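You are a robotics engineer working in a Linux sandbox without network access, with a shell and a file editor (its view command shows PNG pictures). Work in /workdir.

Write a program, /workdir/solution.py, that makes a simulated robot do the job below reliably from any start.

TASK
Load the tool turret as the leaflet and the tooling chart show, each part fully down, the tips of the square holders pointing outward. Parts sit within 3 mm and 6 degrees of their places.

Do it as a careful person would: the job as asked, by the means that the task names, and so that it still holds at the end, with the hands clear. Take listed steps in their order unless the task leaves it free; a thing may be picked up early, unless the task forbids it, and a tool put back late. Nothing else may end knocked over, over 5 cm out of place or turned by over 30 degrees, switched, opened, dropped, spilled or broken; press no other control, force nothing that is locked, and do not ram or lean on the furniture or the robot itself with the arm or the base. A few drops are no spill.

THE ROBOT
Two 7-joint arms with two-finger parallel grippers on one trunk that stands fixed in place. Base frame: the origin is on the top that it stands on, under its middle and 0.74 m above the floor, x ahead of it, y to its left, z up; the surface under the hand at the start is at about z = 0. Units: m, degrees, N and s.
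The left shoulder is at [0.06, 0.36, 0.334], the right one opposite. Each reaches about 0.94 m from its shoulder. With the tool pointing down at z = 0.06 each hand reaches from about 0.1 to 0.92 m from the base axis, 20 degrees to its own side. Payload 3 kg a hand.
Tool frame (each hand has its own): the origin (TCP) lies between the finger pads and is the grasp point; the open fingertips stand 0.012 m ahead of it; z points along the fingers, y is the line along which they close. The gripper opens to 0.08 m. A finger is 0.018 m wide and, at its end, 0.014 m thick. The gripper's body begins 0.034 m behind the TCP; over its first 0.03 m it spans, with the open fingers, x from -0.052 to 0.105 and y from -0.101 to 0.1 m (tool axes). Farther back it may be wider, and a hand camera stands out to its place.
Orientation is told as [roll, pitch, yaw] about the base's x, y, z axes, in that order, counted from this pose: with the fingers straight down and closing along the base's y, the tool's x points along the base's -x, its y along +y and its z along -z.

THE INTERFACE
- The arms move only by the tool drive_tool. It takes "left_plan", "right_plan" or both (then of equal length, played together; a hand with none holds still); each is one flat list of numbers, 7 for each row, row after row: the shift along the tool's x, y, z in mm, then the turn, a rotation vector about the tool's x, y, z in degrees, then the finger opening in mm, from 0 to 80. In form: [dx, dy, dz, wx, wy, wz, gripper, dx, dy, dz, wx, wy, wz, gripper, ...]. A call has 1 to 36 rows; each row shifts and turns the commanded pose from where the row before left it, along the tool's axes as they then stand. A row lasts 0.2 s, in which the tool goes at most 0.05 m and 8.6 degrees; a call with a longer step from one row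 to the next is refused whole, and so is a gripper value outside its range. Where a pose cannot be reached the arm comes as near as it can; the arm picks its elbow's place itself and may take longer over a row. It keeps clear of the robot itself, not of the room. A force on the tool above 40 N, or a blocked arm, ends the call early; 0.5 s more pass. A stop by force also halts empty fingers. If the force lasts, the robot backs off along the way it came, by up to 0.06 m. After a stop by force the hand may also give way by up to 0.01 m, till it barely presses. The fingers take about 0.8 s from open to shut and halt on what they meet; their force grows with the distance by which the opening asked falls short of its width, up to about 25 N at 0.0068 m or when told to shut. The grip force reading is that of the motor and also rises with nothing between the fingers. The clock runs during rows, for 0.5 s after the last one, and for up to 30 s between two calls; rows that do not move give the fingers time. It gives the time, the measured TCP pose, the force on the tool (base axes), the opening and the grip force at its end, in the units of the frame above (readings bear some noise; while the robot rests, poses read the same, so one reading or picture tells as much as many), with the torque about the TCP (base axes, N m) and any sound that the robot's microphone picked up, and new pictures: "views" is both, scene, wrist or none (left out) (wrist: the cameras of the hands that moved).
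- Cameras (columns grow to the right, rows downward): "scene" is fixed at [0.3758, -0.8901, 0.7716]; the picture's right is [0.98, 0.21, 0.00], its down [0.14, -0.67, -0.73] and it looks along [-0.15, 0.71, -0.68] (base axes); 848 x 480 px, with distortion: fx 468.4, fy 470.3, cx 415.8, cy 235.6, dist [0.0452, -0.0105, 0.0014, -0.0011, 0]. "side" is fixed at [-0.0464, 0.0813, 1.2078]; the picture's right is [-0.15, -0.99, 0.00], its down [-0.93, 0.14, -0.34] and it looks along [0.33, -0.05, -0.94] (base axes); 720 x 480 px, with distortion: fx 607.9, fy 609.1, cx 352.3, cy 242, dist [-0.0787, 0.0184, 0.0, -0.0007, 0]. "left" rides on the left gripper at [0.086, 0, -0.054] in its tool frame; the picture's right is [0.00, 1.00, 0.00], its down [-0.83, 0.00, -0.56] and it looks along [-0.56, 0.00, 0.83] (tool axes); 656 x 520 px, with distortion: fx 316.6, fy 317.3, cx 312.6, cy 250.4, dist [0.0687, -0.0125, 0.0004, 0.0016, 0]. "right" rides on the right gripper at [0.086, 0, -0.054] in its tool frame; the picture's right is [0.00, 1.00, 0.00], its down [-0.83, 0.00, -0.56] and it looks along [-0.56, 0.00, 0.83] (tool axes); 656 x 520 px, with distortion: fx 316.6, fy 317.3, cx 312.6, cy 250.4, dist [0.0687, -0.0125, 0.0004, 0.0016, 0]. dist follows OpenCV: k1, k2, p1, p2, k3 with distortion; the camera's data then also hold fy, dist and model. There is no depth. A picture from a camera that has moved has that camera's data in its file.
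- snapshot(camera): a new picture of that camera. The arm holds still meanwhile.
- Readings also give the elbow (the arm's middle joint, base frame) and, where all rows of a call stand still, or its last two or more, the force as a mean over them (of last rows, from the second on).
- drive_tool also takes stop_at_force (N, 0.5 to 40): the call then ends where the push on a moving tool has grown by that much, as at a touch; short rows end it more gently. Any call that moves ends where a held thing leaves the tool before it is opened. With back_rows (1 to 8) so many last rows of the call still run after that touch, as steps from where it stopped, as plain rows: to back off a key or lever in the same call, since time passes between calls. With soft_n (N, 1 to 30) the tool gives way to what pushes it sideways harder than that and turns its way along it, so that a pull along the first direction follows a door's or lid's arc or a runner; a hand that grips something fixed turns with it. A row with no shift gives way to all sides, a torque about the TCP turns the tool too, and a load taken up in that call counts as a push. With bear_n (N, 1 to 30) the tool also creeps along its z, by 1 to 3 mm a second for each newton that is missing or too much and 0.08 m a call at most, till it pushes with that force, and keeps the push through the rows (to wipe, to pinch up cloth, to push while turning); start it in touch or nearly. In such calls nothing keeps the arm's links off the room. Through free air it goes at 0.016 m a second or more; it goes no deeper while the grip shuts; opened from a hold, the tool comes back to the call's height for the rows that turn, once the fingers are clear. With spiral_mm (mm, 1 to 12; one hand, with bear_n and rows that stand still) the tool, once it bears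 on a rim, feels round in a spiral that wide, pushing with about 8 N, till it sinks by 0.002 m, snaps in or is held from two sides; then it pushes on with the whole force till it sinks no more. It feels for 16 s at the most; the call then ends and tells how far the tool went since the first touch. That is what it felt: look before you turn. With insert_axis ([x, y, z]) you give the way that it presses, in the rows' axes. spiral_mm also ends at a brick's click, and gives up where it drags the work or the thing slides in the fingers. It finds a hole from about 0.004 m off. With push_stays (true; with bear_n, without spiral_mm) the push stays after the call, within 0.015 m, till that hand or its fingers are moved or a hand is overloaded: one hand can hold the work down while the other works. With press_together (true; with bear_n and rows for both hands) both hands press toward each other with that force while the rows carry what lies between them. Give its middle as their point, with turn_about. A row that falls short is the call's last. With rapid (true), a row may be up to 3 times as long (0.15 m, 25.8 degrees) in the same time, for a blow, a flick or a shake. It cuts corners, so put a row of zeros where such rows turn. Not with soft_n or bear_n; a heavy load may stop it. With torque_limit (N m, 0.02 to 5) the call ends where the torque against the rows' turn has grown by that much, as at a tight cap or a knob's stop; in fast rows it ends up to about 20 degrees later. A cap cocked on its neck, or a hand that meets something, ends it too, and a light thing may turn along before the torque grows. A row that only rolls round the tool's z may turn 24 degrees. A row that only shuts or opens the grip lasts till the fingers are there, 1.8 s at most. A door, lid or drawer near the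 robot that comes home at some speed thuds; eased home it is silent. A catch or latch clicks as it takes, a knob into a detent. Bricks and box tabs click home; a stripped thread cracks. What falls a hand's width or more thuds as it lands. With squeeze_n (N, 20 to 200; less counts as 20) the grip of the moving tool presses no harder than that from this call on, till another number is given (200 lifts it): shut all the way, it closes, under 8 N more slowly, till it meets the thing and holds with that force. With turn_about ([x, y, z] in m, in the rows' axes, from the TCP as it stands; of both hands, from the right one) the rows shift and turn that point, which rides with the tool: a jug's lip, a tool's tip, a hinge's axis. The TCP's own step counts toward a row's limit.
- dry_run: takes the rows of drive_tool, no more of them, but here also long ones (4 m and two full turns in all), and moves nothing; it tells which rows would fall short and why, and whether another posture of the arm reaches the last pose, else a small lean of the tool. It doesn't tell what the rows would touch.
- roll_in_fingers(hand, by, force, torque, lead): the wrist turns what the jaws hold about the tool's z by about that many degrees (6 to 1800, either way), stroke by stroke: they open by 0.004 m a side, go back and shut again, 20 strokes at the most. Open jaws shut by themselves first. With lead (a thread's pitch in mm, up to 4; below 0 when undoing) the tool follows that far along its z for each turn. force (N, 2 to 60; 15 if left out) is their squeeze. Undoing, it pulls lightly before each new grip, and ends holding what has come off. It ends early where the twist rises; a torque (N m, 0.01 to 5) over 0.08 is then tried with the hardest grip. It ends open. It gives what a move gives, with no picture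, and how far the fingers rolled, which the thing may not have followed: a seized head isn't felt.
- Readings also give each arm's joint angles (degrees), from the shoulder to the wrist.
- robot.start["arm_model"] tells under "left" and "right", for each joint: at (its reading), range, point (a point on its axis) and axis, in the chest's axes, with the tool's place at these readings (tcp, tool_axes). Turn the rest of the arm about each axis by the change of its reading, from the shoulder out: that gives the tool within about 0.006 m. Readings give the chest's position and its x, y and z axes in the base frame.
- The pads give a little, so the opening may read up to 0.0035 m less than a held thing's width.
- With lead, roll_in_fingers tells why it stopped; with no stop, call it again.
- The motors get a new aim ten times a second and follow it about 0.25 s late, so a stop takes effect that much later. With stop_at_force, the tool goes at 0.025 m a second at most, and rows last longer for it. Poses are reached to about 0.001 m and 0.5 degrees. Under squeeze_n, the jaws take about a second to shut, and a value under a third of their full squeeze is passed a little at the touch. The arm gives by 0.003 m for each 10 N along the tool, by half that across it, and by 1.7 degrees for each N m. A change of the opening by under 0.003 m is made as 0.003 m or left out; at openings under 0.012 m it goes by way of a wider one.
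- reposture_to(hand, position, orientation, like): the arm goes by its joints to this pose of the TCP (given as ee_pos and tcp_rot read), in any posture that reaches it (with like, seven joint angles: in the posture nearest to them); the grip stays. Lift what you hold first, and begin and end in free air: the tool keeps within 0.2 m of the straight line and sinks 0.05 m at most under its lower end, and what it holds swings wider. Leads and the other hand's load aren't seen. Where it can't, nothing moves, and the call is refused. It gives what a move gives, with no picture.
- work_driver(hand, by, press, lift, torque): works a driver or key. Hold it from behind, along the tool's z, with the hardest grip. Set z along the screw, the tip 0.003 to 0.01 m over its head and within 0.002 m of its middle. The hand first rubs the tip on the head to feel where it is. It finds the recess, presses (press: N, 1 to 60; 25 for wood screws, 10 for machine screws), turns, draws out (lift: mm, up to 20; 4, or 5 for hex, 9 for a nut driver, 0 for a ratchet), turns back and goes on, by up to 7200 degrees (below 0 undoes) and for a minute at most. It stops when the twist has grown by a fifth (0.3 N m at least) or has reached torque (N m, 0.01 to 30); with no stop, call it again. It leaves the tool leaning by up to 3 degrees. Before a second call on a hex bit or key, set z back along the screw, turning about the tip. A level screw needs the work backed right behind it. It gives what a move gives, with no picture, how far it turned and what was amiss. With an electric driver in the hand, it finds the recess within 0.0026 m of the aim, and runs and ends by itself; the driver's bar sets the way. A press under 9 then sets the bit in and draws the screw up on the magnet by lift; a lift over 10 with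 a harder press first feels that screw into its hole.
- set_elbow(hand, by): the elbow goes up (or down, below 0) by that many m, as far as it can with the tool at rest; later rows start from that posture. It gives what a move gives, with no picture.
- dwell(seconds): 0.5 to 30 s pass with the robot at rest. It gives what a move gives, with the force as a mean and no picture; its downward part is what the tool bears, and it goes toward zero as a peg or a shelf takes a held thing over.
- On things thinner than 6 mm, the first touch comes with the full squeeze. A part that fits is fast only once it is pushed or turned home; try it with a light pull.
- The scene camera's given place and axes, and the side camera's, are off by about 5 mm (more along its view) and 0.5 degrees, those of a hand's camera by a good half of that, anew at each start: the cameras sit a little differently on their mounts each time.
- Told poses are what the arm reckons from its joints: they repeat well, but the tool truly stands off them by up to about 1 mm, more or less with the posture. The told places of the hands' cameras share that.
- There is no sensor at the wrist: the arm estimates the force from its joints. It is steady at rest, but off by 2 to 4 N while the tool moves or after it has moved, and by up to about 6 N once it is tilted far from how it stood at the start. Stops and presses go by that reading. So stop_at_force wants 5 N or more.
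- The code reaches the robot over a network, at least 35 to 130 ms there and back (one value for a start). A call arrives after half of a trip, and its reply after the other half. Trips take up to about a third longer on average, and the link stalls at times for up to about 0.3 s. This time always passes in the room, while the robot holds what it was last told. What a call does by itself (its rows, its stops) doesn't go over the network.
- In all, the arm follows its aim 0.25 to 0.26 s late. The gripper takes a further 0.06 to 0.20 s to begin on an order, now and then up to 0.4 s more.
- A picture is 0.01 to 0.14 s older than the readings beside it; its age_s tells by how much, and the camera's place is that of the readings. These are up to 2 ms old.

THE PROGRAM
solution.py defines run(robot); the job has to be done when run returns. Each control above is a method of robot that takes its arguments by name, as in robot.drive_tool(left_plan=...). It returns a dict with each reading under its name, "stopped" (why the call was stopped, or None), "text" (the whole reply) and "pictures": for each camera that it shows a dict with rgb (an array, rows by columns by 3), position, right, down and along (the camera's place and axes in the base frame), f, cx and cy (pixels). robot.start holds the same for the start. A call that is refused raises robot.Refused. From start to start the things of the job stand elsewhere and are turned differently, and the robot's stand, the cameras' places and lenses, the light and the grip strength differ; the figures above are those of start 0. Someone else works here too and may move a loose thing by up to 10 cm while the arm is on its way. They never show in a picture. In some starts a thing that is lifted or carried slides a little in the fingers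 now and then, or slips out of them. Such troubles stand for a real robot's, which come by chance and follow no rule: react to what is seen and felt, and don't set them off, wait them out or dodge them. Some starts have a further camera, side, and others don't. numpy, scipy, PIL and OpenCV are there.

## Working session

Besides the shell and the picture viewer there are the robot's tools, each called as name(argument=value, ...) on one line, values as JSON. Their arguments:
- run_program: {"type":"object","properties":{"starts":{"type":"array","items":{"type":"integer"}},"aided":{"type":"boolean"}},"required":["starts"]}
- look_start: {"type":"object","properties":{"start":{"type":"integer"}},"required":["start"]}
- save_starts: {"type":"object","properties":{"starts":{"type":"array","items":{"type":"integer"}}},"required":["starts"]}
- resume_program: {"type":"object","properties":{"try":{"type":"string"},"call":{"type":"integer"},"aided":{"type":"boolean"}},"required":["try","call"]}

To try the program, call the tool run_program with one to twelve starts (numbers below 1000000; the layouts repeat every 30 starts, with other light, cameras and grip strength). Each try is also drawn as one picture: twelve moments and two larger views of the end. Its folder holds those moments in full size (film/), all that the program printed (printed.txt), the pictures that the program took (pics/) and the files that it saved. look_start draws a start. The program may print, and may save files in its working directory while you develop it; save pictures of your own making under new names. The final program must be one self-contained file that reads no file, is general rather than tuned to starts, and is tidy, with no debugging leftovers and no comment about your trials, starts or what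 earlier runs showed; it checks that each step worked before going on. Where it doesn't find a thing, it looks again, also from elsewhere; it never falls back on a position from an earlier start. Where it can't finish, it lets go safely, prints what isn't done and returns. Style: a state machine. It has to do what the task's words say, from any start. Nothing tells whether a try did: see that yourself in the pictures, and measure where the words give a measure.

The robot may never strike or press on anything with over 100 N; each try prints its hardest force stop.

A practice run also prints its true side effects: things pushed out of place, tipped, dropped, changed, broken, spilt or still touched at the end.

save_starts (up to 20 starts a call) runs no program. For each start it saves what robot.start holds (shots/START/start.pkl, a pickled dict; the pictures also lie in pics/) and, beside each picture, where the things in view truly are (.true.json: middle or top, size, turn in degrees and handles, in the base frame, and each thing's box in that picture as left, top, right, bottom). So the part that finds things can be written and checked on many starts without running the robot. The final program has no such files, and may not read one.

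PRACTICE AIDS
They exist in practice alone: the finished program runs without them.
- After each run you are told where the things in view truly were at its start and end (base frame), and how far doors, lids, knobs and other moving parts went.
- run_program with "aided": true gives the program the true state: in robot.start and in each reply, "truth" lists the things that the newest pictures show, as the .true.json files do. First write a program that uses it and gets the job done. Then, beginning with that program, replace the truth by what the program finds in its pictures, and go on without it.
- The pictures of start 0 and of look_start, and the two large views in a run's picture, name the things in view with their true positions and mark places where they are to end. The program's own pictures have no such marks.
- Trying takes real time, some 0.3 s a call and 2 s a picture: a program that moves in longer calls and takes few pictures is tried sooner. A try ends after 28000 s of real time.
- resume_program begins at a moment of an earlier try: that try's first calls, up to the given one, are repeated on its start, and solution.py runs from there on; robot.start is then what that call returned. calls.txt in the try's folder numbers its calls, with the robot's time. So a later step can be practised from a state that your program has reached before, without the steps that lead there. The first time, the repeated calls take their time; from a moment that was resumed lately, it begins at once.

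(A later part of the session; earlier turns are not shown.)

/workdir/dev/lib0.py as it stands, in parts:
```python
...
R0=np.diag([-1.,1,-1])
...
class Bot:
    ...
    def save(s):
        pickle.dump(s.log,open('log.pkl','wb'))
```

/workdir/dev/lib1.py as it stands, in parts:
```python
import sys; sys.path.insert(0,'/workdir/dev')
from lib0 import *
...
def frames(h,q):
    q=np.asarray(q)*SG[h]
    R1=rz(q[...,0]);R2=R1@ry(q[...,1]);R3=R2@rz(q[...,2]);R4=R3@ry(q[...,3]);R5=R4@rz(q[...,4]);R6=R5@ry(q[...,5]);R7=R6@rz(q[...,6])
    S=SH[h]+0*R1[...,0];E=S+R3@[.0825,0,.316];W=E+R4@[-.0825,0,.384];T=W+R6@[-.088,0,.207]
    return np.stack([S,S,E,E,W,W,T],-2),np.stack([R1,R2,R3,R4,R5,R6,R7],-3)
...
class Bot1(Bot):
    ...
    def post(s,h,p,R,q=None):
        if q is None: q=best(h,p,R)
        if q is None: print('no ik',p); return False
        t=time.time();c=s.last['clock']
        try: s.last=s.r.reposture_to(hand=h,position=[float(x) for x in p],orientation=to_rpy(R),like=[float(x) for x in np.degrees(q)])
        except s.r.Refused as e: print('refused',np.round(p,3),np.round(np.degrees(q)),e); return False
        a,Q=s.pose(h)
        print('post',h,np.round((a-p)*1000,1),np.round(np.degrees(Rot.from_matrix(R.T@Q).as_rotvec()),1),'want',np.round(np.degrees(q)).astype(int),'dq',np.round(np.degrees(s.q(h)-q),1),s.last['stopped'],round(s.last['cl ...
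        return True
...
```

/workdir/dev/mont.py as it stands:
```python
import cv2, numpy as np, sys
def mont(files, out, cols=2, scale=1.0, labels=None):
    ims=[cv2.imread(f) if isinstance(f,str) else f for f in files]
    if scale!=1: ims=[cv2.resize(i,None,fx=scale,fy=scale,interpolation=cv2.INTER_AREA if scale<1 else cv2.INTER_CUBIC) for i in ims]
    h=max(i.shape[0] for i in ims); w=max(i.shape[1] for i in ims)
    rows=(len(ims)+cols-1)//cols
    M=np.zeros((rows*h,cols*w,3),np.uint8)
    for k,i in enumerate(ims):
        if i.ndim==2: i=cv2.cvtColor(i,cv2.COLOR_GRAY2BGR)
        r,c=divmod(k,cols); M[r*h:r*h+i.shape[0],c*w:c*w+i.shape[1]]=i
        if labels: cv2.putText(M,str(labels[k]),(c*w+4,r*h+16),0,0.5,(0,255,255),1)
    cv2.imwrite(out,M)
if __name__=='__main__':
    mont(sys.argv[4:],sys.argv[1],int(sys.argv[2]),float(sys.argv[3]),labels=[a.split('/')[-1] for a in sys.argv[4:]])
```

View /workdir/view/part.png

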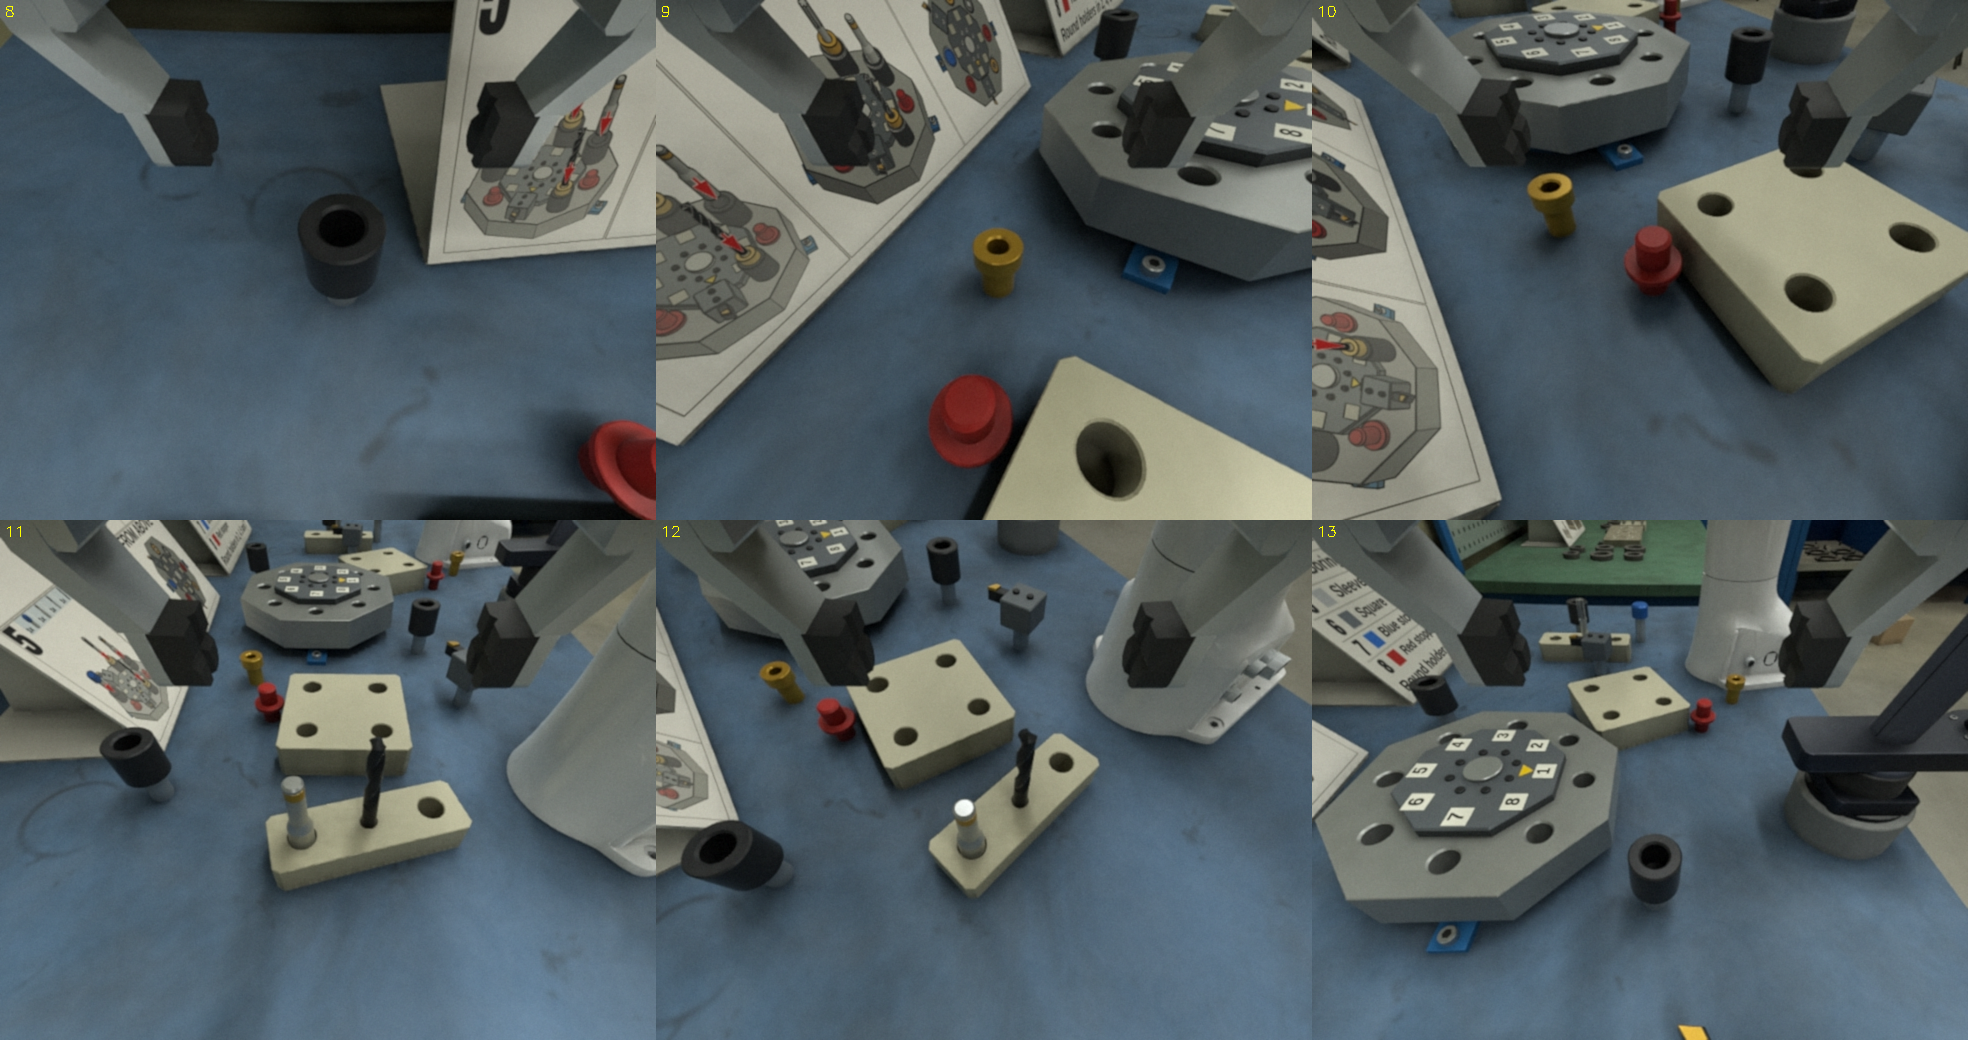

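View /workdir/view/hand.png

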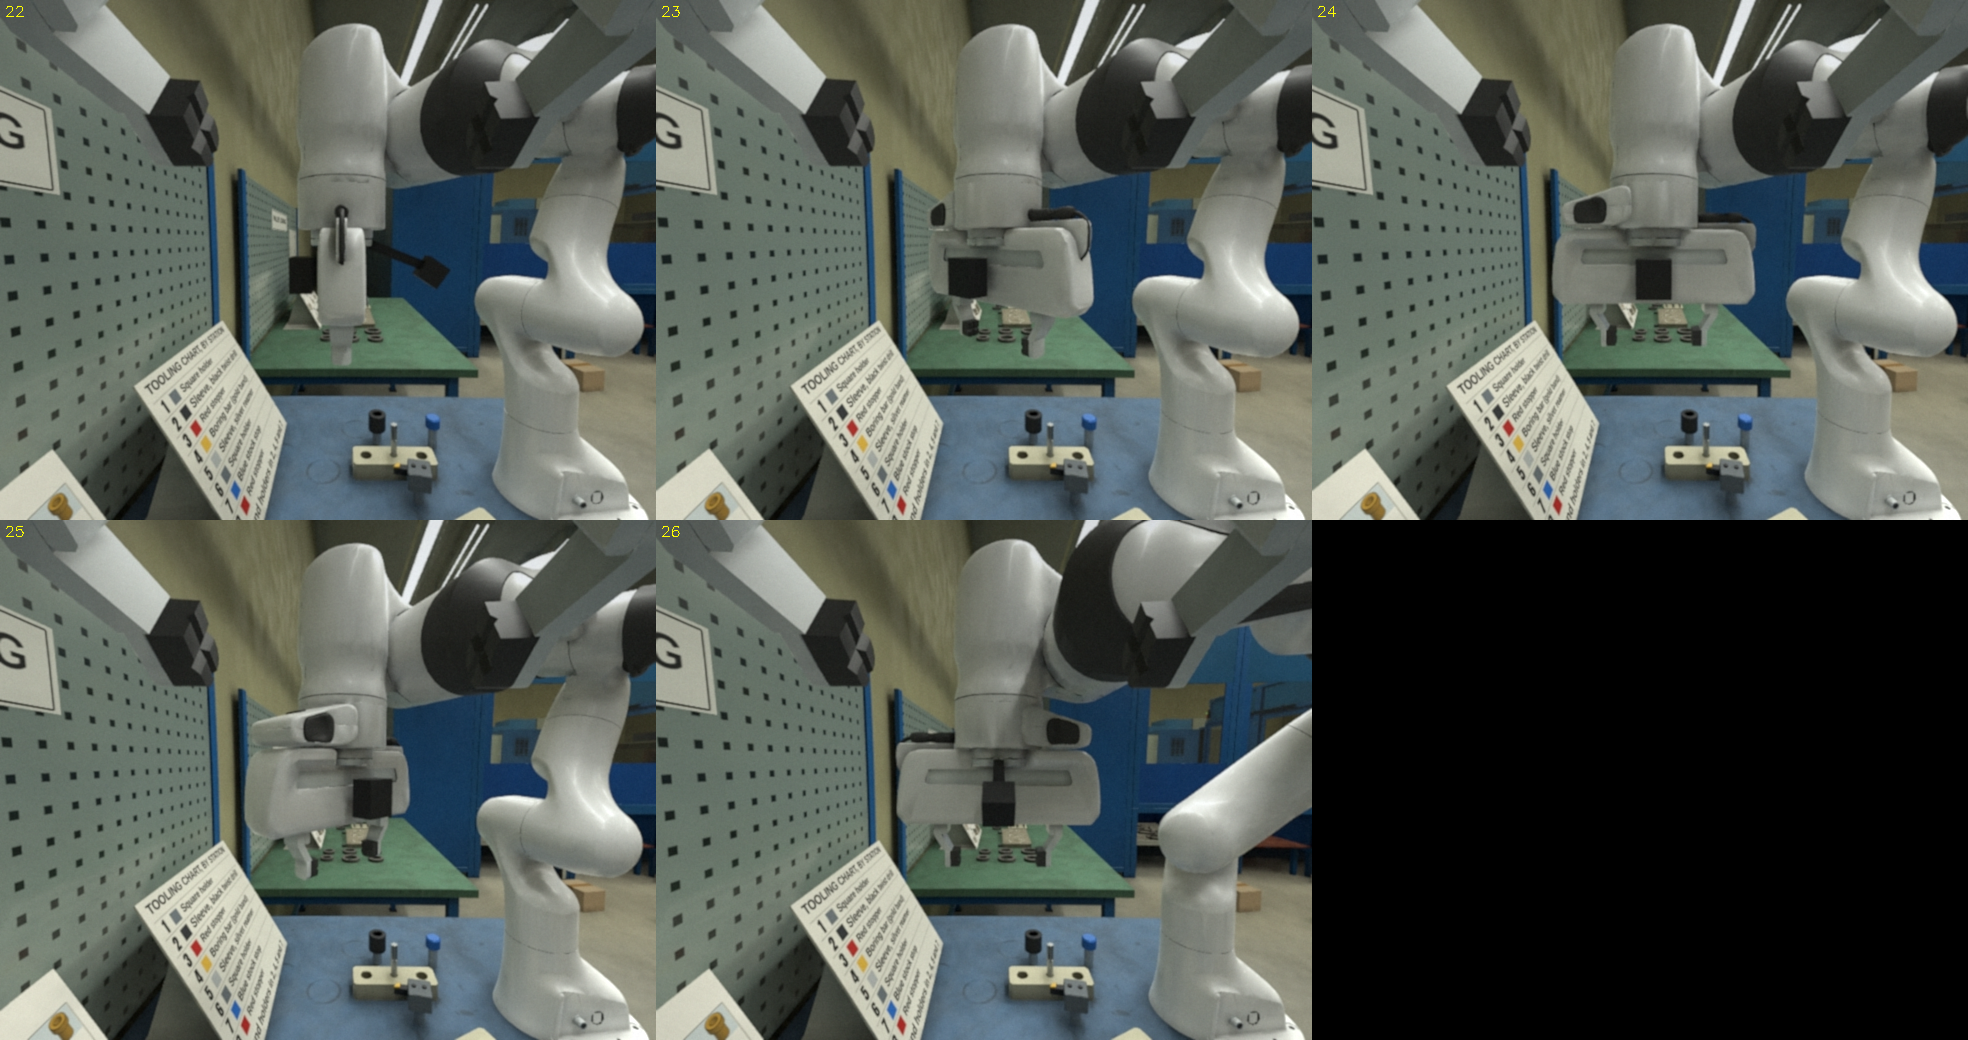

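```bash
cd /workdir; cat > dev/vis0.py <<'E'
import numpy as np, cv2, pickle, sys
sys.path.insert(0,'/workdir/dev')
from lib1 import *
from scipy.optimize import least_squares
from scipy.ndimage import map_coordinates
np.set_printoptions(precision=4,suppress=True,linewidth=170)
class V:
    def __init__(s,l):
        s.tag,s.hand,p,s.rd,s.truth=l
        s.rgb=p['rgb'];s.R0=Rot.from_matrix(np.c_[p['right'],p['down'],p['along']]).as_matrix();s.p0=np.array(p['position'])
        s.f=np.array([p['f'],p['fy']]);s.c=np.array([p['cx'],p['cy']]);s.d=np.array(p['dist']);s.cal(np.zeros(6))
        s.img=cv2.GaussianBlur(s.rgb.astype(np.float32),(0,0),0.6)
    def cal(s,c):
        s.R=s.R0@Rot.from_rotvec(c[3:]).as_matrix();s.p=s.p0+s.R0@c[:3]
    def proj(s,X):
        Y=(np.asarray(X)-s.p)@s.R;x=Y[...,0]/Y[...,2];y=Y[...,1]/Y[...,2];r=x*x+y*y;k1,k2,p1,p2,k3=s.d
        g=1+r*(k1+r*(k2+r*k3))
        return np.stack([x*g+2*p1*x*y+p2*(r+2*x*x),y*g+p1*(r+2*y*y)+2*p2*x*y],-1)*s.f+s.c
    def ray(s,uv):
        K=np.array([[s.f[0],0,s.c[0]],[0,s.f[1],s.c[1]],[0,0,1]])
        n=cv2.undistortPointsIter(np.array(uv,float).reshape(-1,1,2),K,s.d,None,None,(3,30,1e-9)).reshape(-1,2)
        return np.c_[n,np.ones(len(n))]@s.R.T
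    def hit(s,uv,z):
        d=s.ray(uv);return s.p+d*((z-s.p[2])/d[:,2])[:,None]
    def rect(s,c,ex,ey,n,res):
        g=(np.arange(n)-(n-1)/2)*res
        X=np.array(c)+g[None,:,None]*np.array(ex)+g[:,None,None]*np.array(ey)
        uv=s.proj(X).astype(np.float32)
        return cv2.remap(s.rgb,uv[...,0],uv[...,1],cv2.INTER_CUBIC)
def grid(im,res,step=0.01):
    im=im.copy();n=im.shape[0]
    for k in range(-30,31):
        u=int(round((n-1)/2+k*step/res))
        if 0<=u<n:
            col=(255,0,0) if k==0 else (0,255,0)
            im[u,::4]=col;im[::4,u]=col
            cv2.putText(im,str(int(k*step*1000)),(u+1,10),0,0.33,(255,255,0),1);cv2.putText(im,str(int(-k*step*1000)),(0,u-1),0,0.33,(255,255,0),1)
    return im
E
cat > dev/ba0.py <<'E'
from vis0 import *
L=[V(l) for l in pickle.load(open('/workdir/runs/005_start0/log.pkl','rb'))]
T=[v for v in L if v.tag=='turret']
obs=[]
for v in T:
    im=v.rect([.345,0,.062],[1,0,0],[0,1,0],400,0.0005).astype(np.float32)
    g=im.mean(2);th=cv2.morphologyEx(g,cv2.MORPH_TOPHAT,np.ones((55,55)))
    m=(th>0.5*np.percentile(th,98)).astype(np.uint8)
    cs,_=cv2.findContours(m,cv2.RETR_EXTERNAL,cv2.CHAIN_APPROX_NONE)
    k=0
    for c in cs:
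        (x,y),(w,h),a=cv2.minAreaRect(c)
        if 28<w<44 and 28<h<44 and cv2.contourArea(c)>0.88*w*h:
            M=cv2.moments(c);X=np.array([.345+(M['m10']/M['m00']-199.5)*.0005,(M['m01']/M['m00']-199.5)*.0005,.062])
            if 0.04<np.hypot(X[0]-.345,X[1])<0.07:
                obs.append((v,int(round(np.arctan2(X[1],X[0]-.345)/(np.pi/4)))%8,v.proj(X)));k+=1
    print(k,end=' ')
def res(x):
    for v in T: v.cal(x[:6] if v.hand=='left' else x[6:12])
    return np.concatenate([v.proj(x[12:15]+x[15]*np.array([np.cos(k*np.pi/4+x[16]),np.sin(k*np.pi/4+x[16]),0]))-uv for v,k,uv in obs])
r=least_squares(res,np.r_[np.zeros(12),.345,0,.06,.055,0],loss='soft_l1');print(r.x,np.std(r.fun))
res(r.x)
for v in T: print(v.hand,np.mean([e for e,o in zip(r.fun.reshape(-1,2),obs) if o[0] is v],0),np.std([e for e,o in zip(r.fun.reshape(-1,2),obs) if o[0] is v],0))
np.save('/workdir/dev/cal0.npy',r.x)
c=r.x[12:15]
cv2.imwrite('/workdir/view/a.png',np.hstack([grid(T[0].rect([c[0],c[1],z],[0,-1,0],[-1,0,0],900,0.0003),0.0003) for z in (c[2],0.05)])[:,:,::-1])
E
cd dev; python3 ba0.py
```

```text
5 7 7 5 3 6 8 5 5 7 6 5 6 7 7 6 [ 0.0002 -0.0009  0.0015  0.0041 -0.0003 -0.0013  0.0016 -0.0009 -0.0026 -0.0008  0.0024  0.0033  0.3402  0.0004  0.066   0.053  -0.0017] 0.4684867141263018
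left [0.0621 0.0116] [0.1079 0.2249]
left [0.4925 0.2007] [0.1968 0.1075]
left [-0.1576 -0.6033] [0.0674 0.2466]
left [ 0.0074 -0.4932] [0.0766 0.0942]
left [-1.4156 -0.748 ] [0.2294 0.2034]
left [-0.4934  0.5934] [0.1548 0.3071]
left [0.1335 0.2338] [0.0787 0.1135]
left [0.3513 0.2853] [0.0906 0.2886]
right [-0.1549  0.206 ] [0.0385 0.2071]
right [-0.4577  0.0069] [0.2028 0.1118]
right [ 0.3577 -1.188 ] [0.1254 0.2566]
right [ 0.2408 -0.2906] [0.09   0.0466]
right [ 0.7204 -0.0008] [0.1154 0.197 ]
right [-0.0787  0.5616] [0.1818 0.1846]
right [-0.1617  0.1567] [0.0666 0.1257]
right [-0.2251  0.0976] [0.126  0.1732]
```

View /workdir/view/a.png

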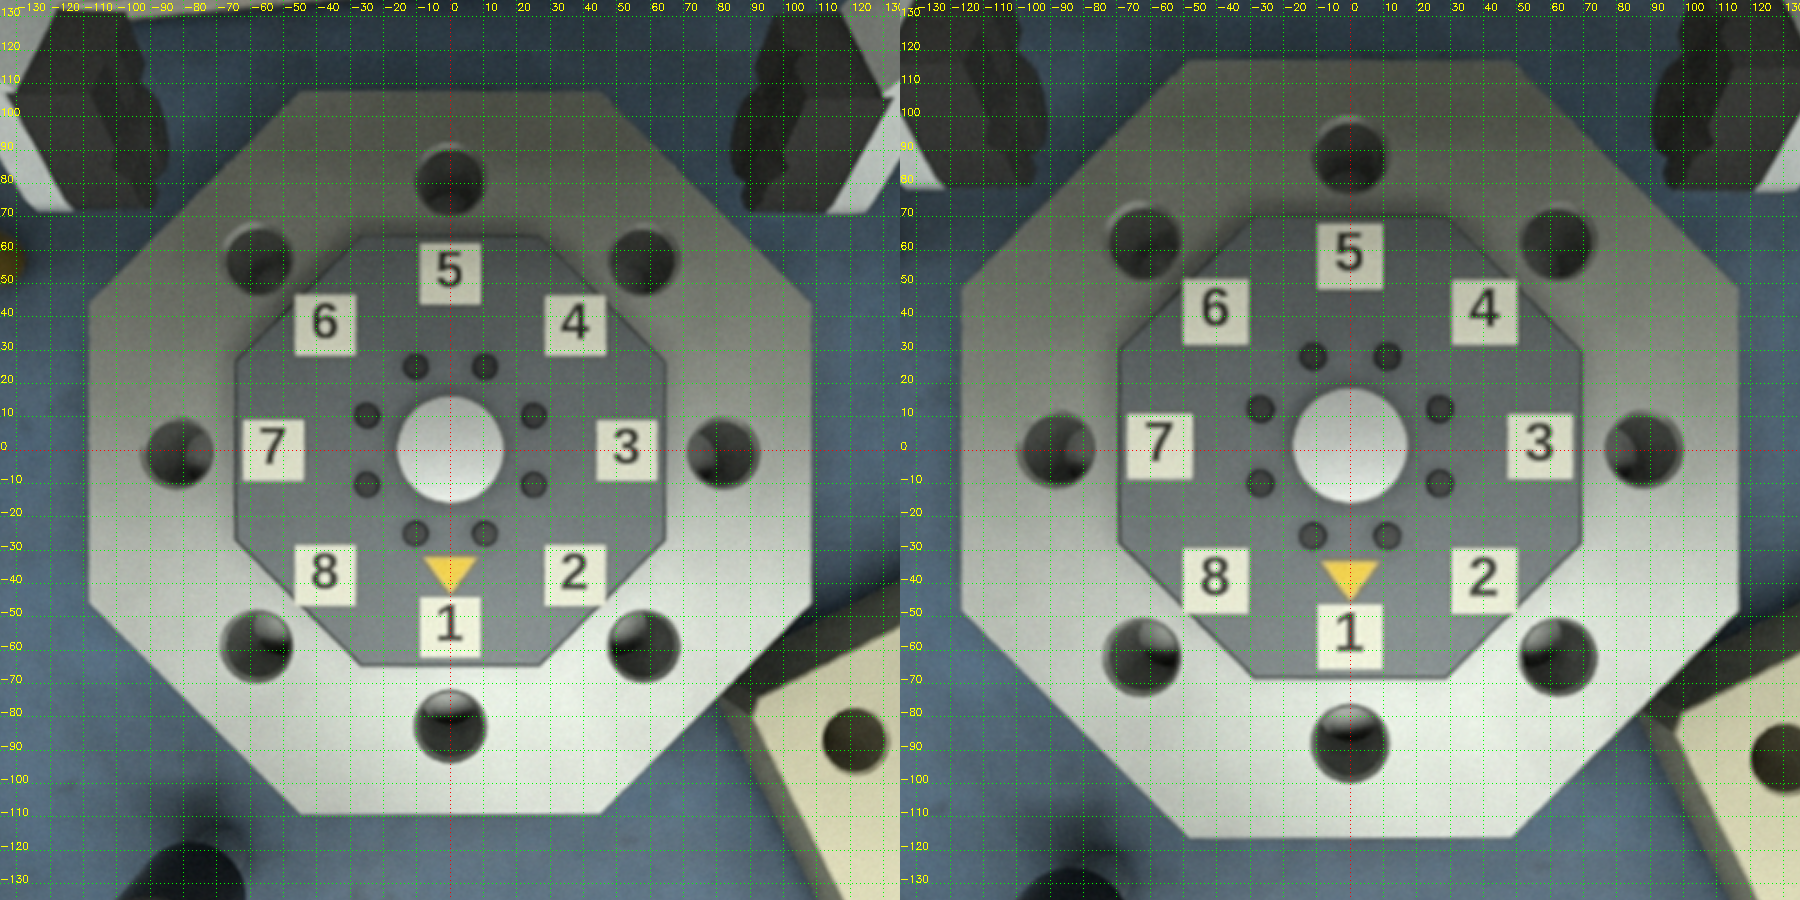

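```bash
cd /workdir/dev; cat > m1.py <<'E'
from vis0 import *
L=[V(l) for l in pickle.load(open('/workdir/runs/005_start0/log.pkl','rb'))]
x=np.load('cal0.npy')
for v in L: v.cal(x[:6] if v.hand=='left' else x[6:12])
ims=[]
for i,ax in ((22,0),(26,1)):
    v=L[i];p=np.array(v.rd['right_ee_pos']);R=rpy(*v.rd['right_tcp_rot'])
    print(R.T@(v.p-p))
    ims.append(grid(v.rect(p-R[:,2]*0.1,R[:,ax],R[:,2],900,0.0004),0.0004,0.02))
cv2.imwrite('/workdir/view/a.png',np.hstack(ims)[:,:,::-1])
for z in (0.03,0.06,0.1,0.15,0.2,0.3):
  for pitch in (0,15,30,45):
    out=[]
    for yaw in (0,45,90,135,180):
        for r in np.arange(0.05,0.4,0.01):
            R=Rot.from_euler('y',pitch,degrees=True).as_matrix()@rpy(0,0,yaw)
            Q=ik('right',np.array([.06+r,-.36,z]),R)
            if len(Q) and np.minimum(Q-LO,HI-Q).min(1).max()>0.05: break
        out.append(round(float(r),2))
    print(z,pitch,out,end=' | ')
  print()
E
python3 m1.py
```

```text
[ 0.0001  0.3269 -0.0995]
[ 0.3268  0.0004 -0.0983]
0.03 0 [0.13, 0.13, 0.13, 0.13, 0.13] | 0.03 15 [0.07, 0.07, 0.07, 0.07, 0.07] | 0.03 30 [0.05, 0.05, 0.05, 0.05, 0.05] | 0.03 45 [0.08, 0.08, 0.08, 0.08, 0.08] | 
0.06 0 [0.14, 0.14, 0.14, 0.14, 0.14] | 0.06 15 [0.08, 0.08, 0.08, 0.08, 0.08] | 0.06 30 [0.05, 0.05, 0.05, 0.05, 0.05] | 0.06 45 [0.09, 0.09, 0.09, 0.09, 0.09] | 
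0.1 0 [0.15, 0.15, 0.15, 0.15, 0.15] | 0.1 15 [0.1, 0.09, 0.1, 0.1, 0.1] | 0.1 30 [0.16, 0.16, 0.16, 0.16, 0.16] | 0.1 45 [0.1, 0.1, 0.1, 0.1, 0.1] | 
0.15 0 [0.15, 0.15, 0.15, 0.15, 0.15] | 0.15 15 [0.22, 0.22, 0.22, 0.22, 0.22] | 0.15 30 [0.16, 0.16, 0.16, 0.16, 0.16] | 0.15 45 [0.1, 0.11, 0.1, 0.11, 0.11] | 
0.2 0 [0.27, 0.27, 0.27, 0.27, 0.27] | 0.2 15 [0.21, 0.21, 0.21, 0.21, 0.21] | 0.2 30 [0.15, 0.15, 0.15, 0.15, 0.15] | 0.2 45 [0.1, 0.1, 0.1, 0.1, 0.1] | 
0.3 0 [0.2, 0.21, 0.2, 0.2, 0.2] | 0.3 15 [0.13, 0.13, 0.13, 0.13, 0.13] | 0.3 30 [0.08, 0.08, 0.08, 0.08, 0.08] | 0.3 45 [0.05, 0.05, 0.05, 0.05, 0.05] | 
```

View /workdir/view/a.png

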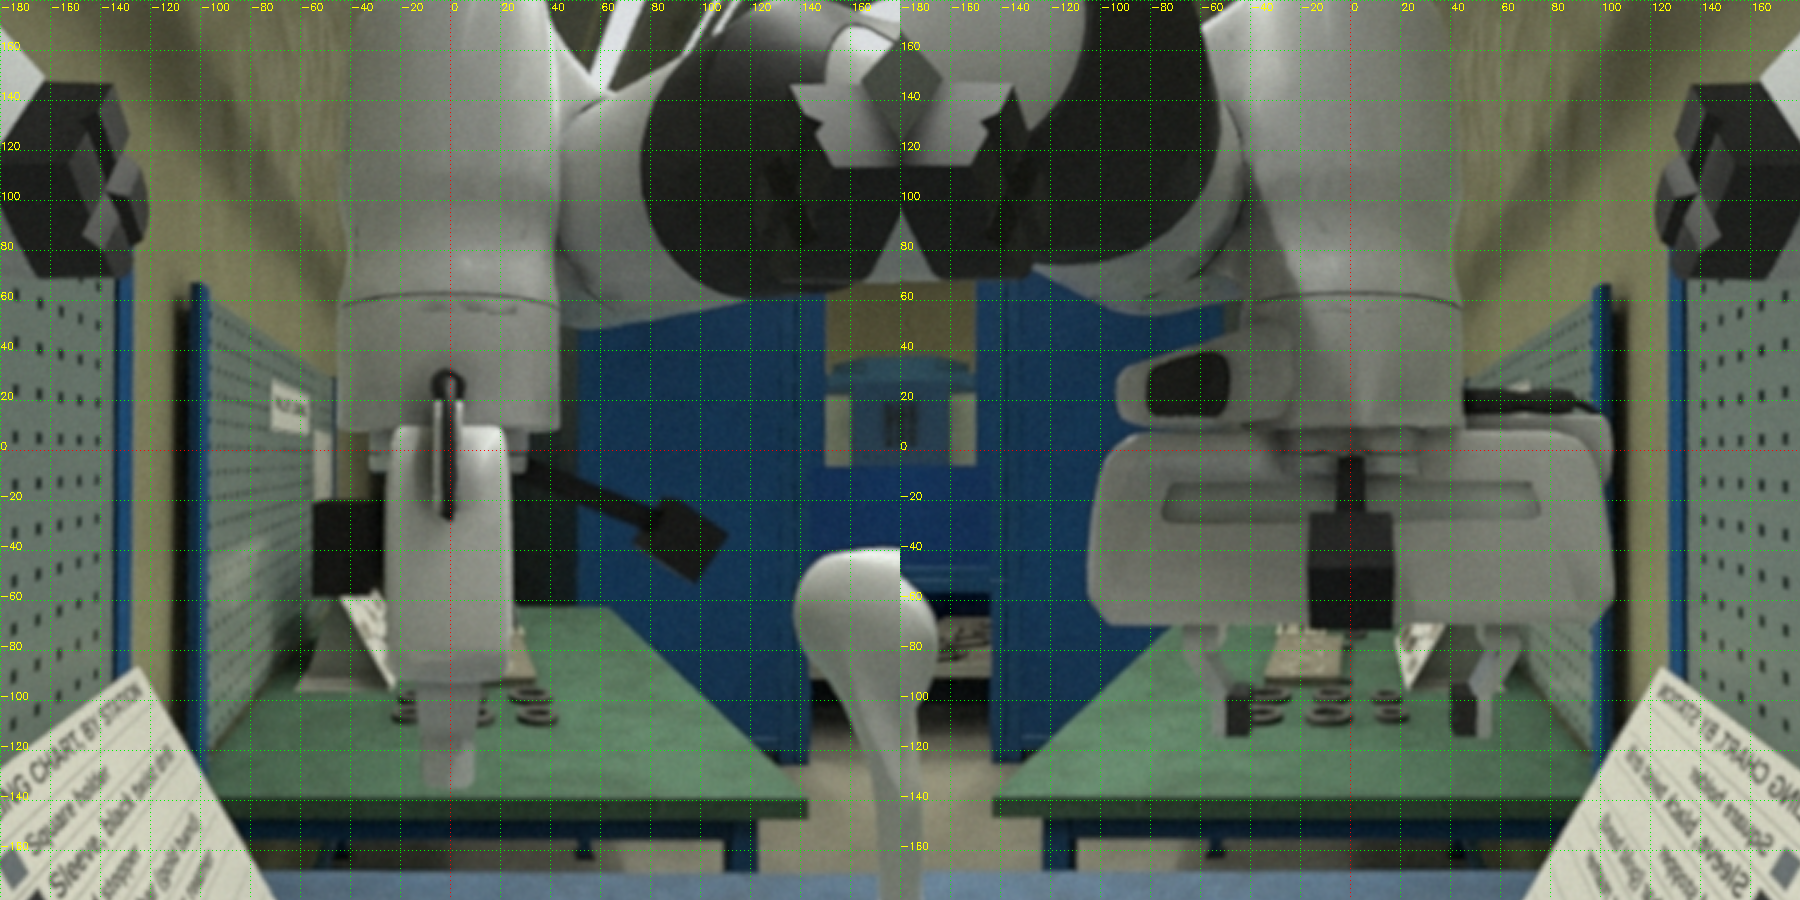

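```bash
cd /workdir/dev; cat > m2.py <<'E'
from vis0 import *
from mont import mont
def start(s,c):
    st=pickle.load(open(f'/workdir/shots/{s}/start.pkl','rb'));return V(('',c,st['pictures'][c],st,None))
LINKS=[(0,(0,0,-.19),(0,0,-.12),.06),(0,(0,-.02,-.09),(0,-.07,0),.062),(1,(0,.07,0),(0,.02,.09),.062),(1,(0,0,.12),(0,0,.22),.06),
 (2,(0,0,.22),(.0825,.052,.316),.061),(3,(0,-.052,0),(-.0825,0,.09),.061),(4,(0,0,-.28),(0,0,-.215),.059),(4,(0,.04,-.18),(0,.085,-.09),.04),(4,(0,.08,-.04),(0,.075,0),.056),
 (5,(0,0,0),(-.088,0,0),.052),(5,(-.088,0,-.045),(-.088,0,.06),.048)]
def spheres(h,q):
    P,R=frames(h,q);P=P.copy();P[2]=P[0];out=[]
    for j,a,b,r in LINKS:
        for t in np.linspace(0,1,4):
            out.append((P[j]+R[j]@((np.array(a)*(1-t)+np.array(b)*t)*[1,1 if h=='right' else -1,1]),r))
    return out
ims=[]
for s,c in ((1,'side'),(4,'side'),(5,'side'),(9,'scene'),(7,'side'),(24,'scene')):
    v=start(s,c);im=v.rgb.copy()
    for h in SH:
        M=np.zeros(im.shape[:2],np.uint8)
        for p,r in spheres(h,np.radians(v.rd[h+'_joint angles'])):
            d=p-v.p;d/=np.linalg.norm(d);a=np.cross(d,[0,0,1.]);a/=np.linalg.norm(a);b=np.cross(d,a);t=np.linspace(0,6.28,24)[:,None]
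            uv=v.proj(p+r*(a*np.cos(t)+b*np.sin(t)))
            if abs(uv).max()<1500: cv2.fillConvexPoly(M,uv.astype(np.int32),1)
        cv2.drawContours(im,cv2.findContours(M,cv2.RETR_LIST,cv2.CHAIN_APPROX_NONE)[0],-1,(255,0,0) if h=='left' else (0,255,0),1)
    ims.append(im[:,:,::-1].copy())
mont(ims,'/workdir/view/a.png',2)
ims=[]
v=start(0,'side');ims.append(grid(v.rect([0,0,.01],[0,-1,0],[-1,0,0],600,0.002),0.002,0.05))
v=start(15,'scene');ims.append(grid(v.rect([0,0,.01],[0,-1,0],[-1,0,0],600,0.002),0.002,0.05))
v=start(18,'scene');ims.append(grid(v.rect([0,0,.2],[1,0,0],[0,0,-1],600,0.001),0.001,0.05))
v=start(13,'scene');ims.append(grid(v.rect([0,0,.2],[1,0,0],[0,0,-1],600,0.001),0.001,0.05))
v=start(13,'side');ims.append(grid(v.rect([0,-.36,.2],[1,0,0],[0,0,-1],600,0.001),0.001,0.05))
v=start(12,'side');ims.append(grid(v.rect([0.35,-.2,.0],[0,-1,0],[-1,0,0],600,0.003),0.003,0.1))
mont([i[:,:,::-1].copy() for i in ims],'/workdir/view/b.png',3)
E
python3 m2.py
```

```text
(no output)
```

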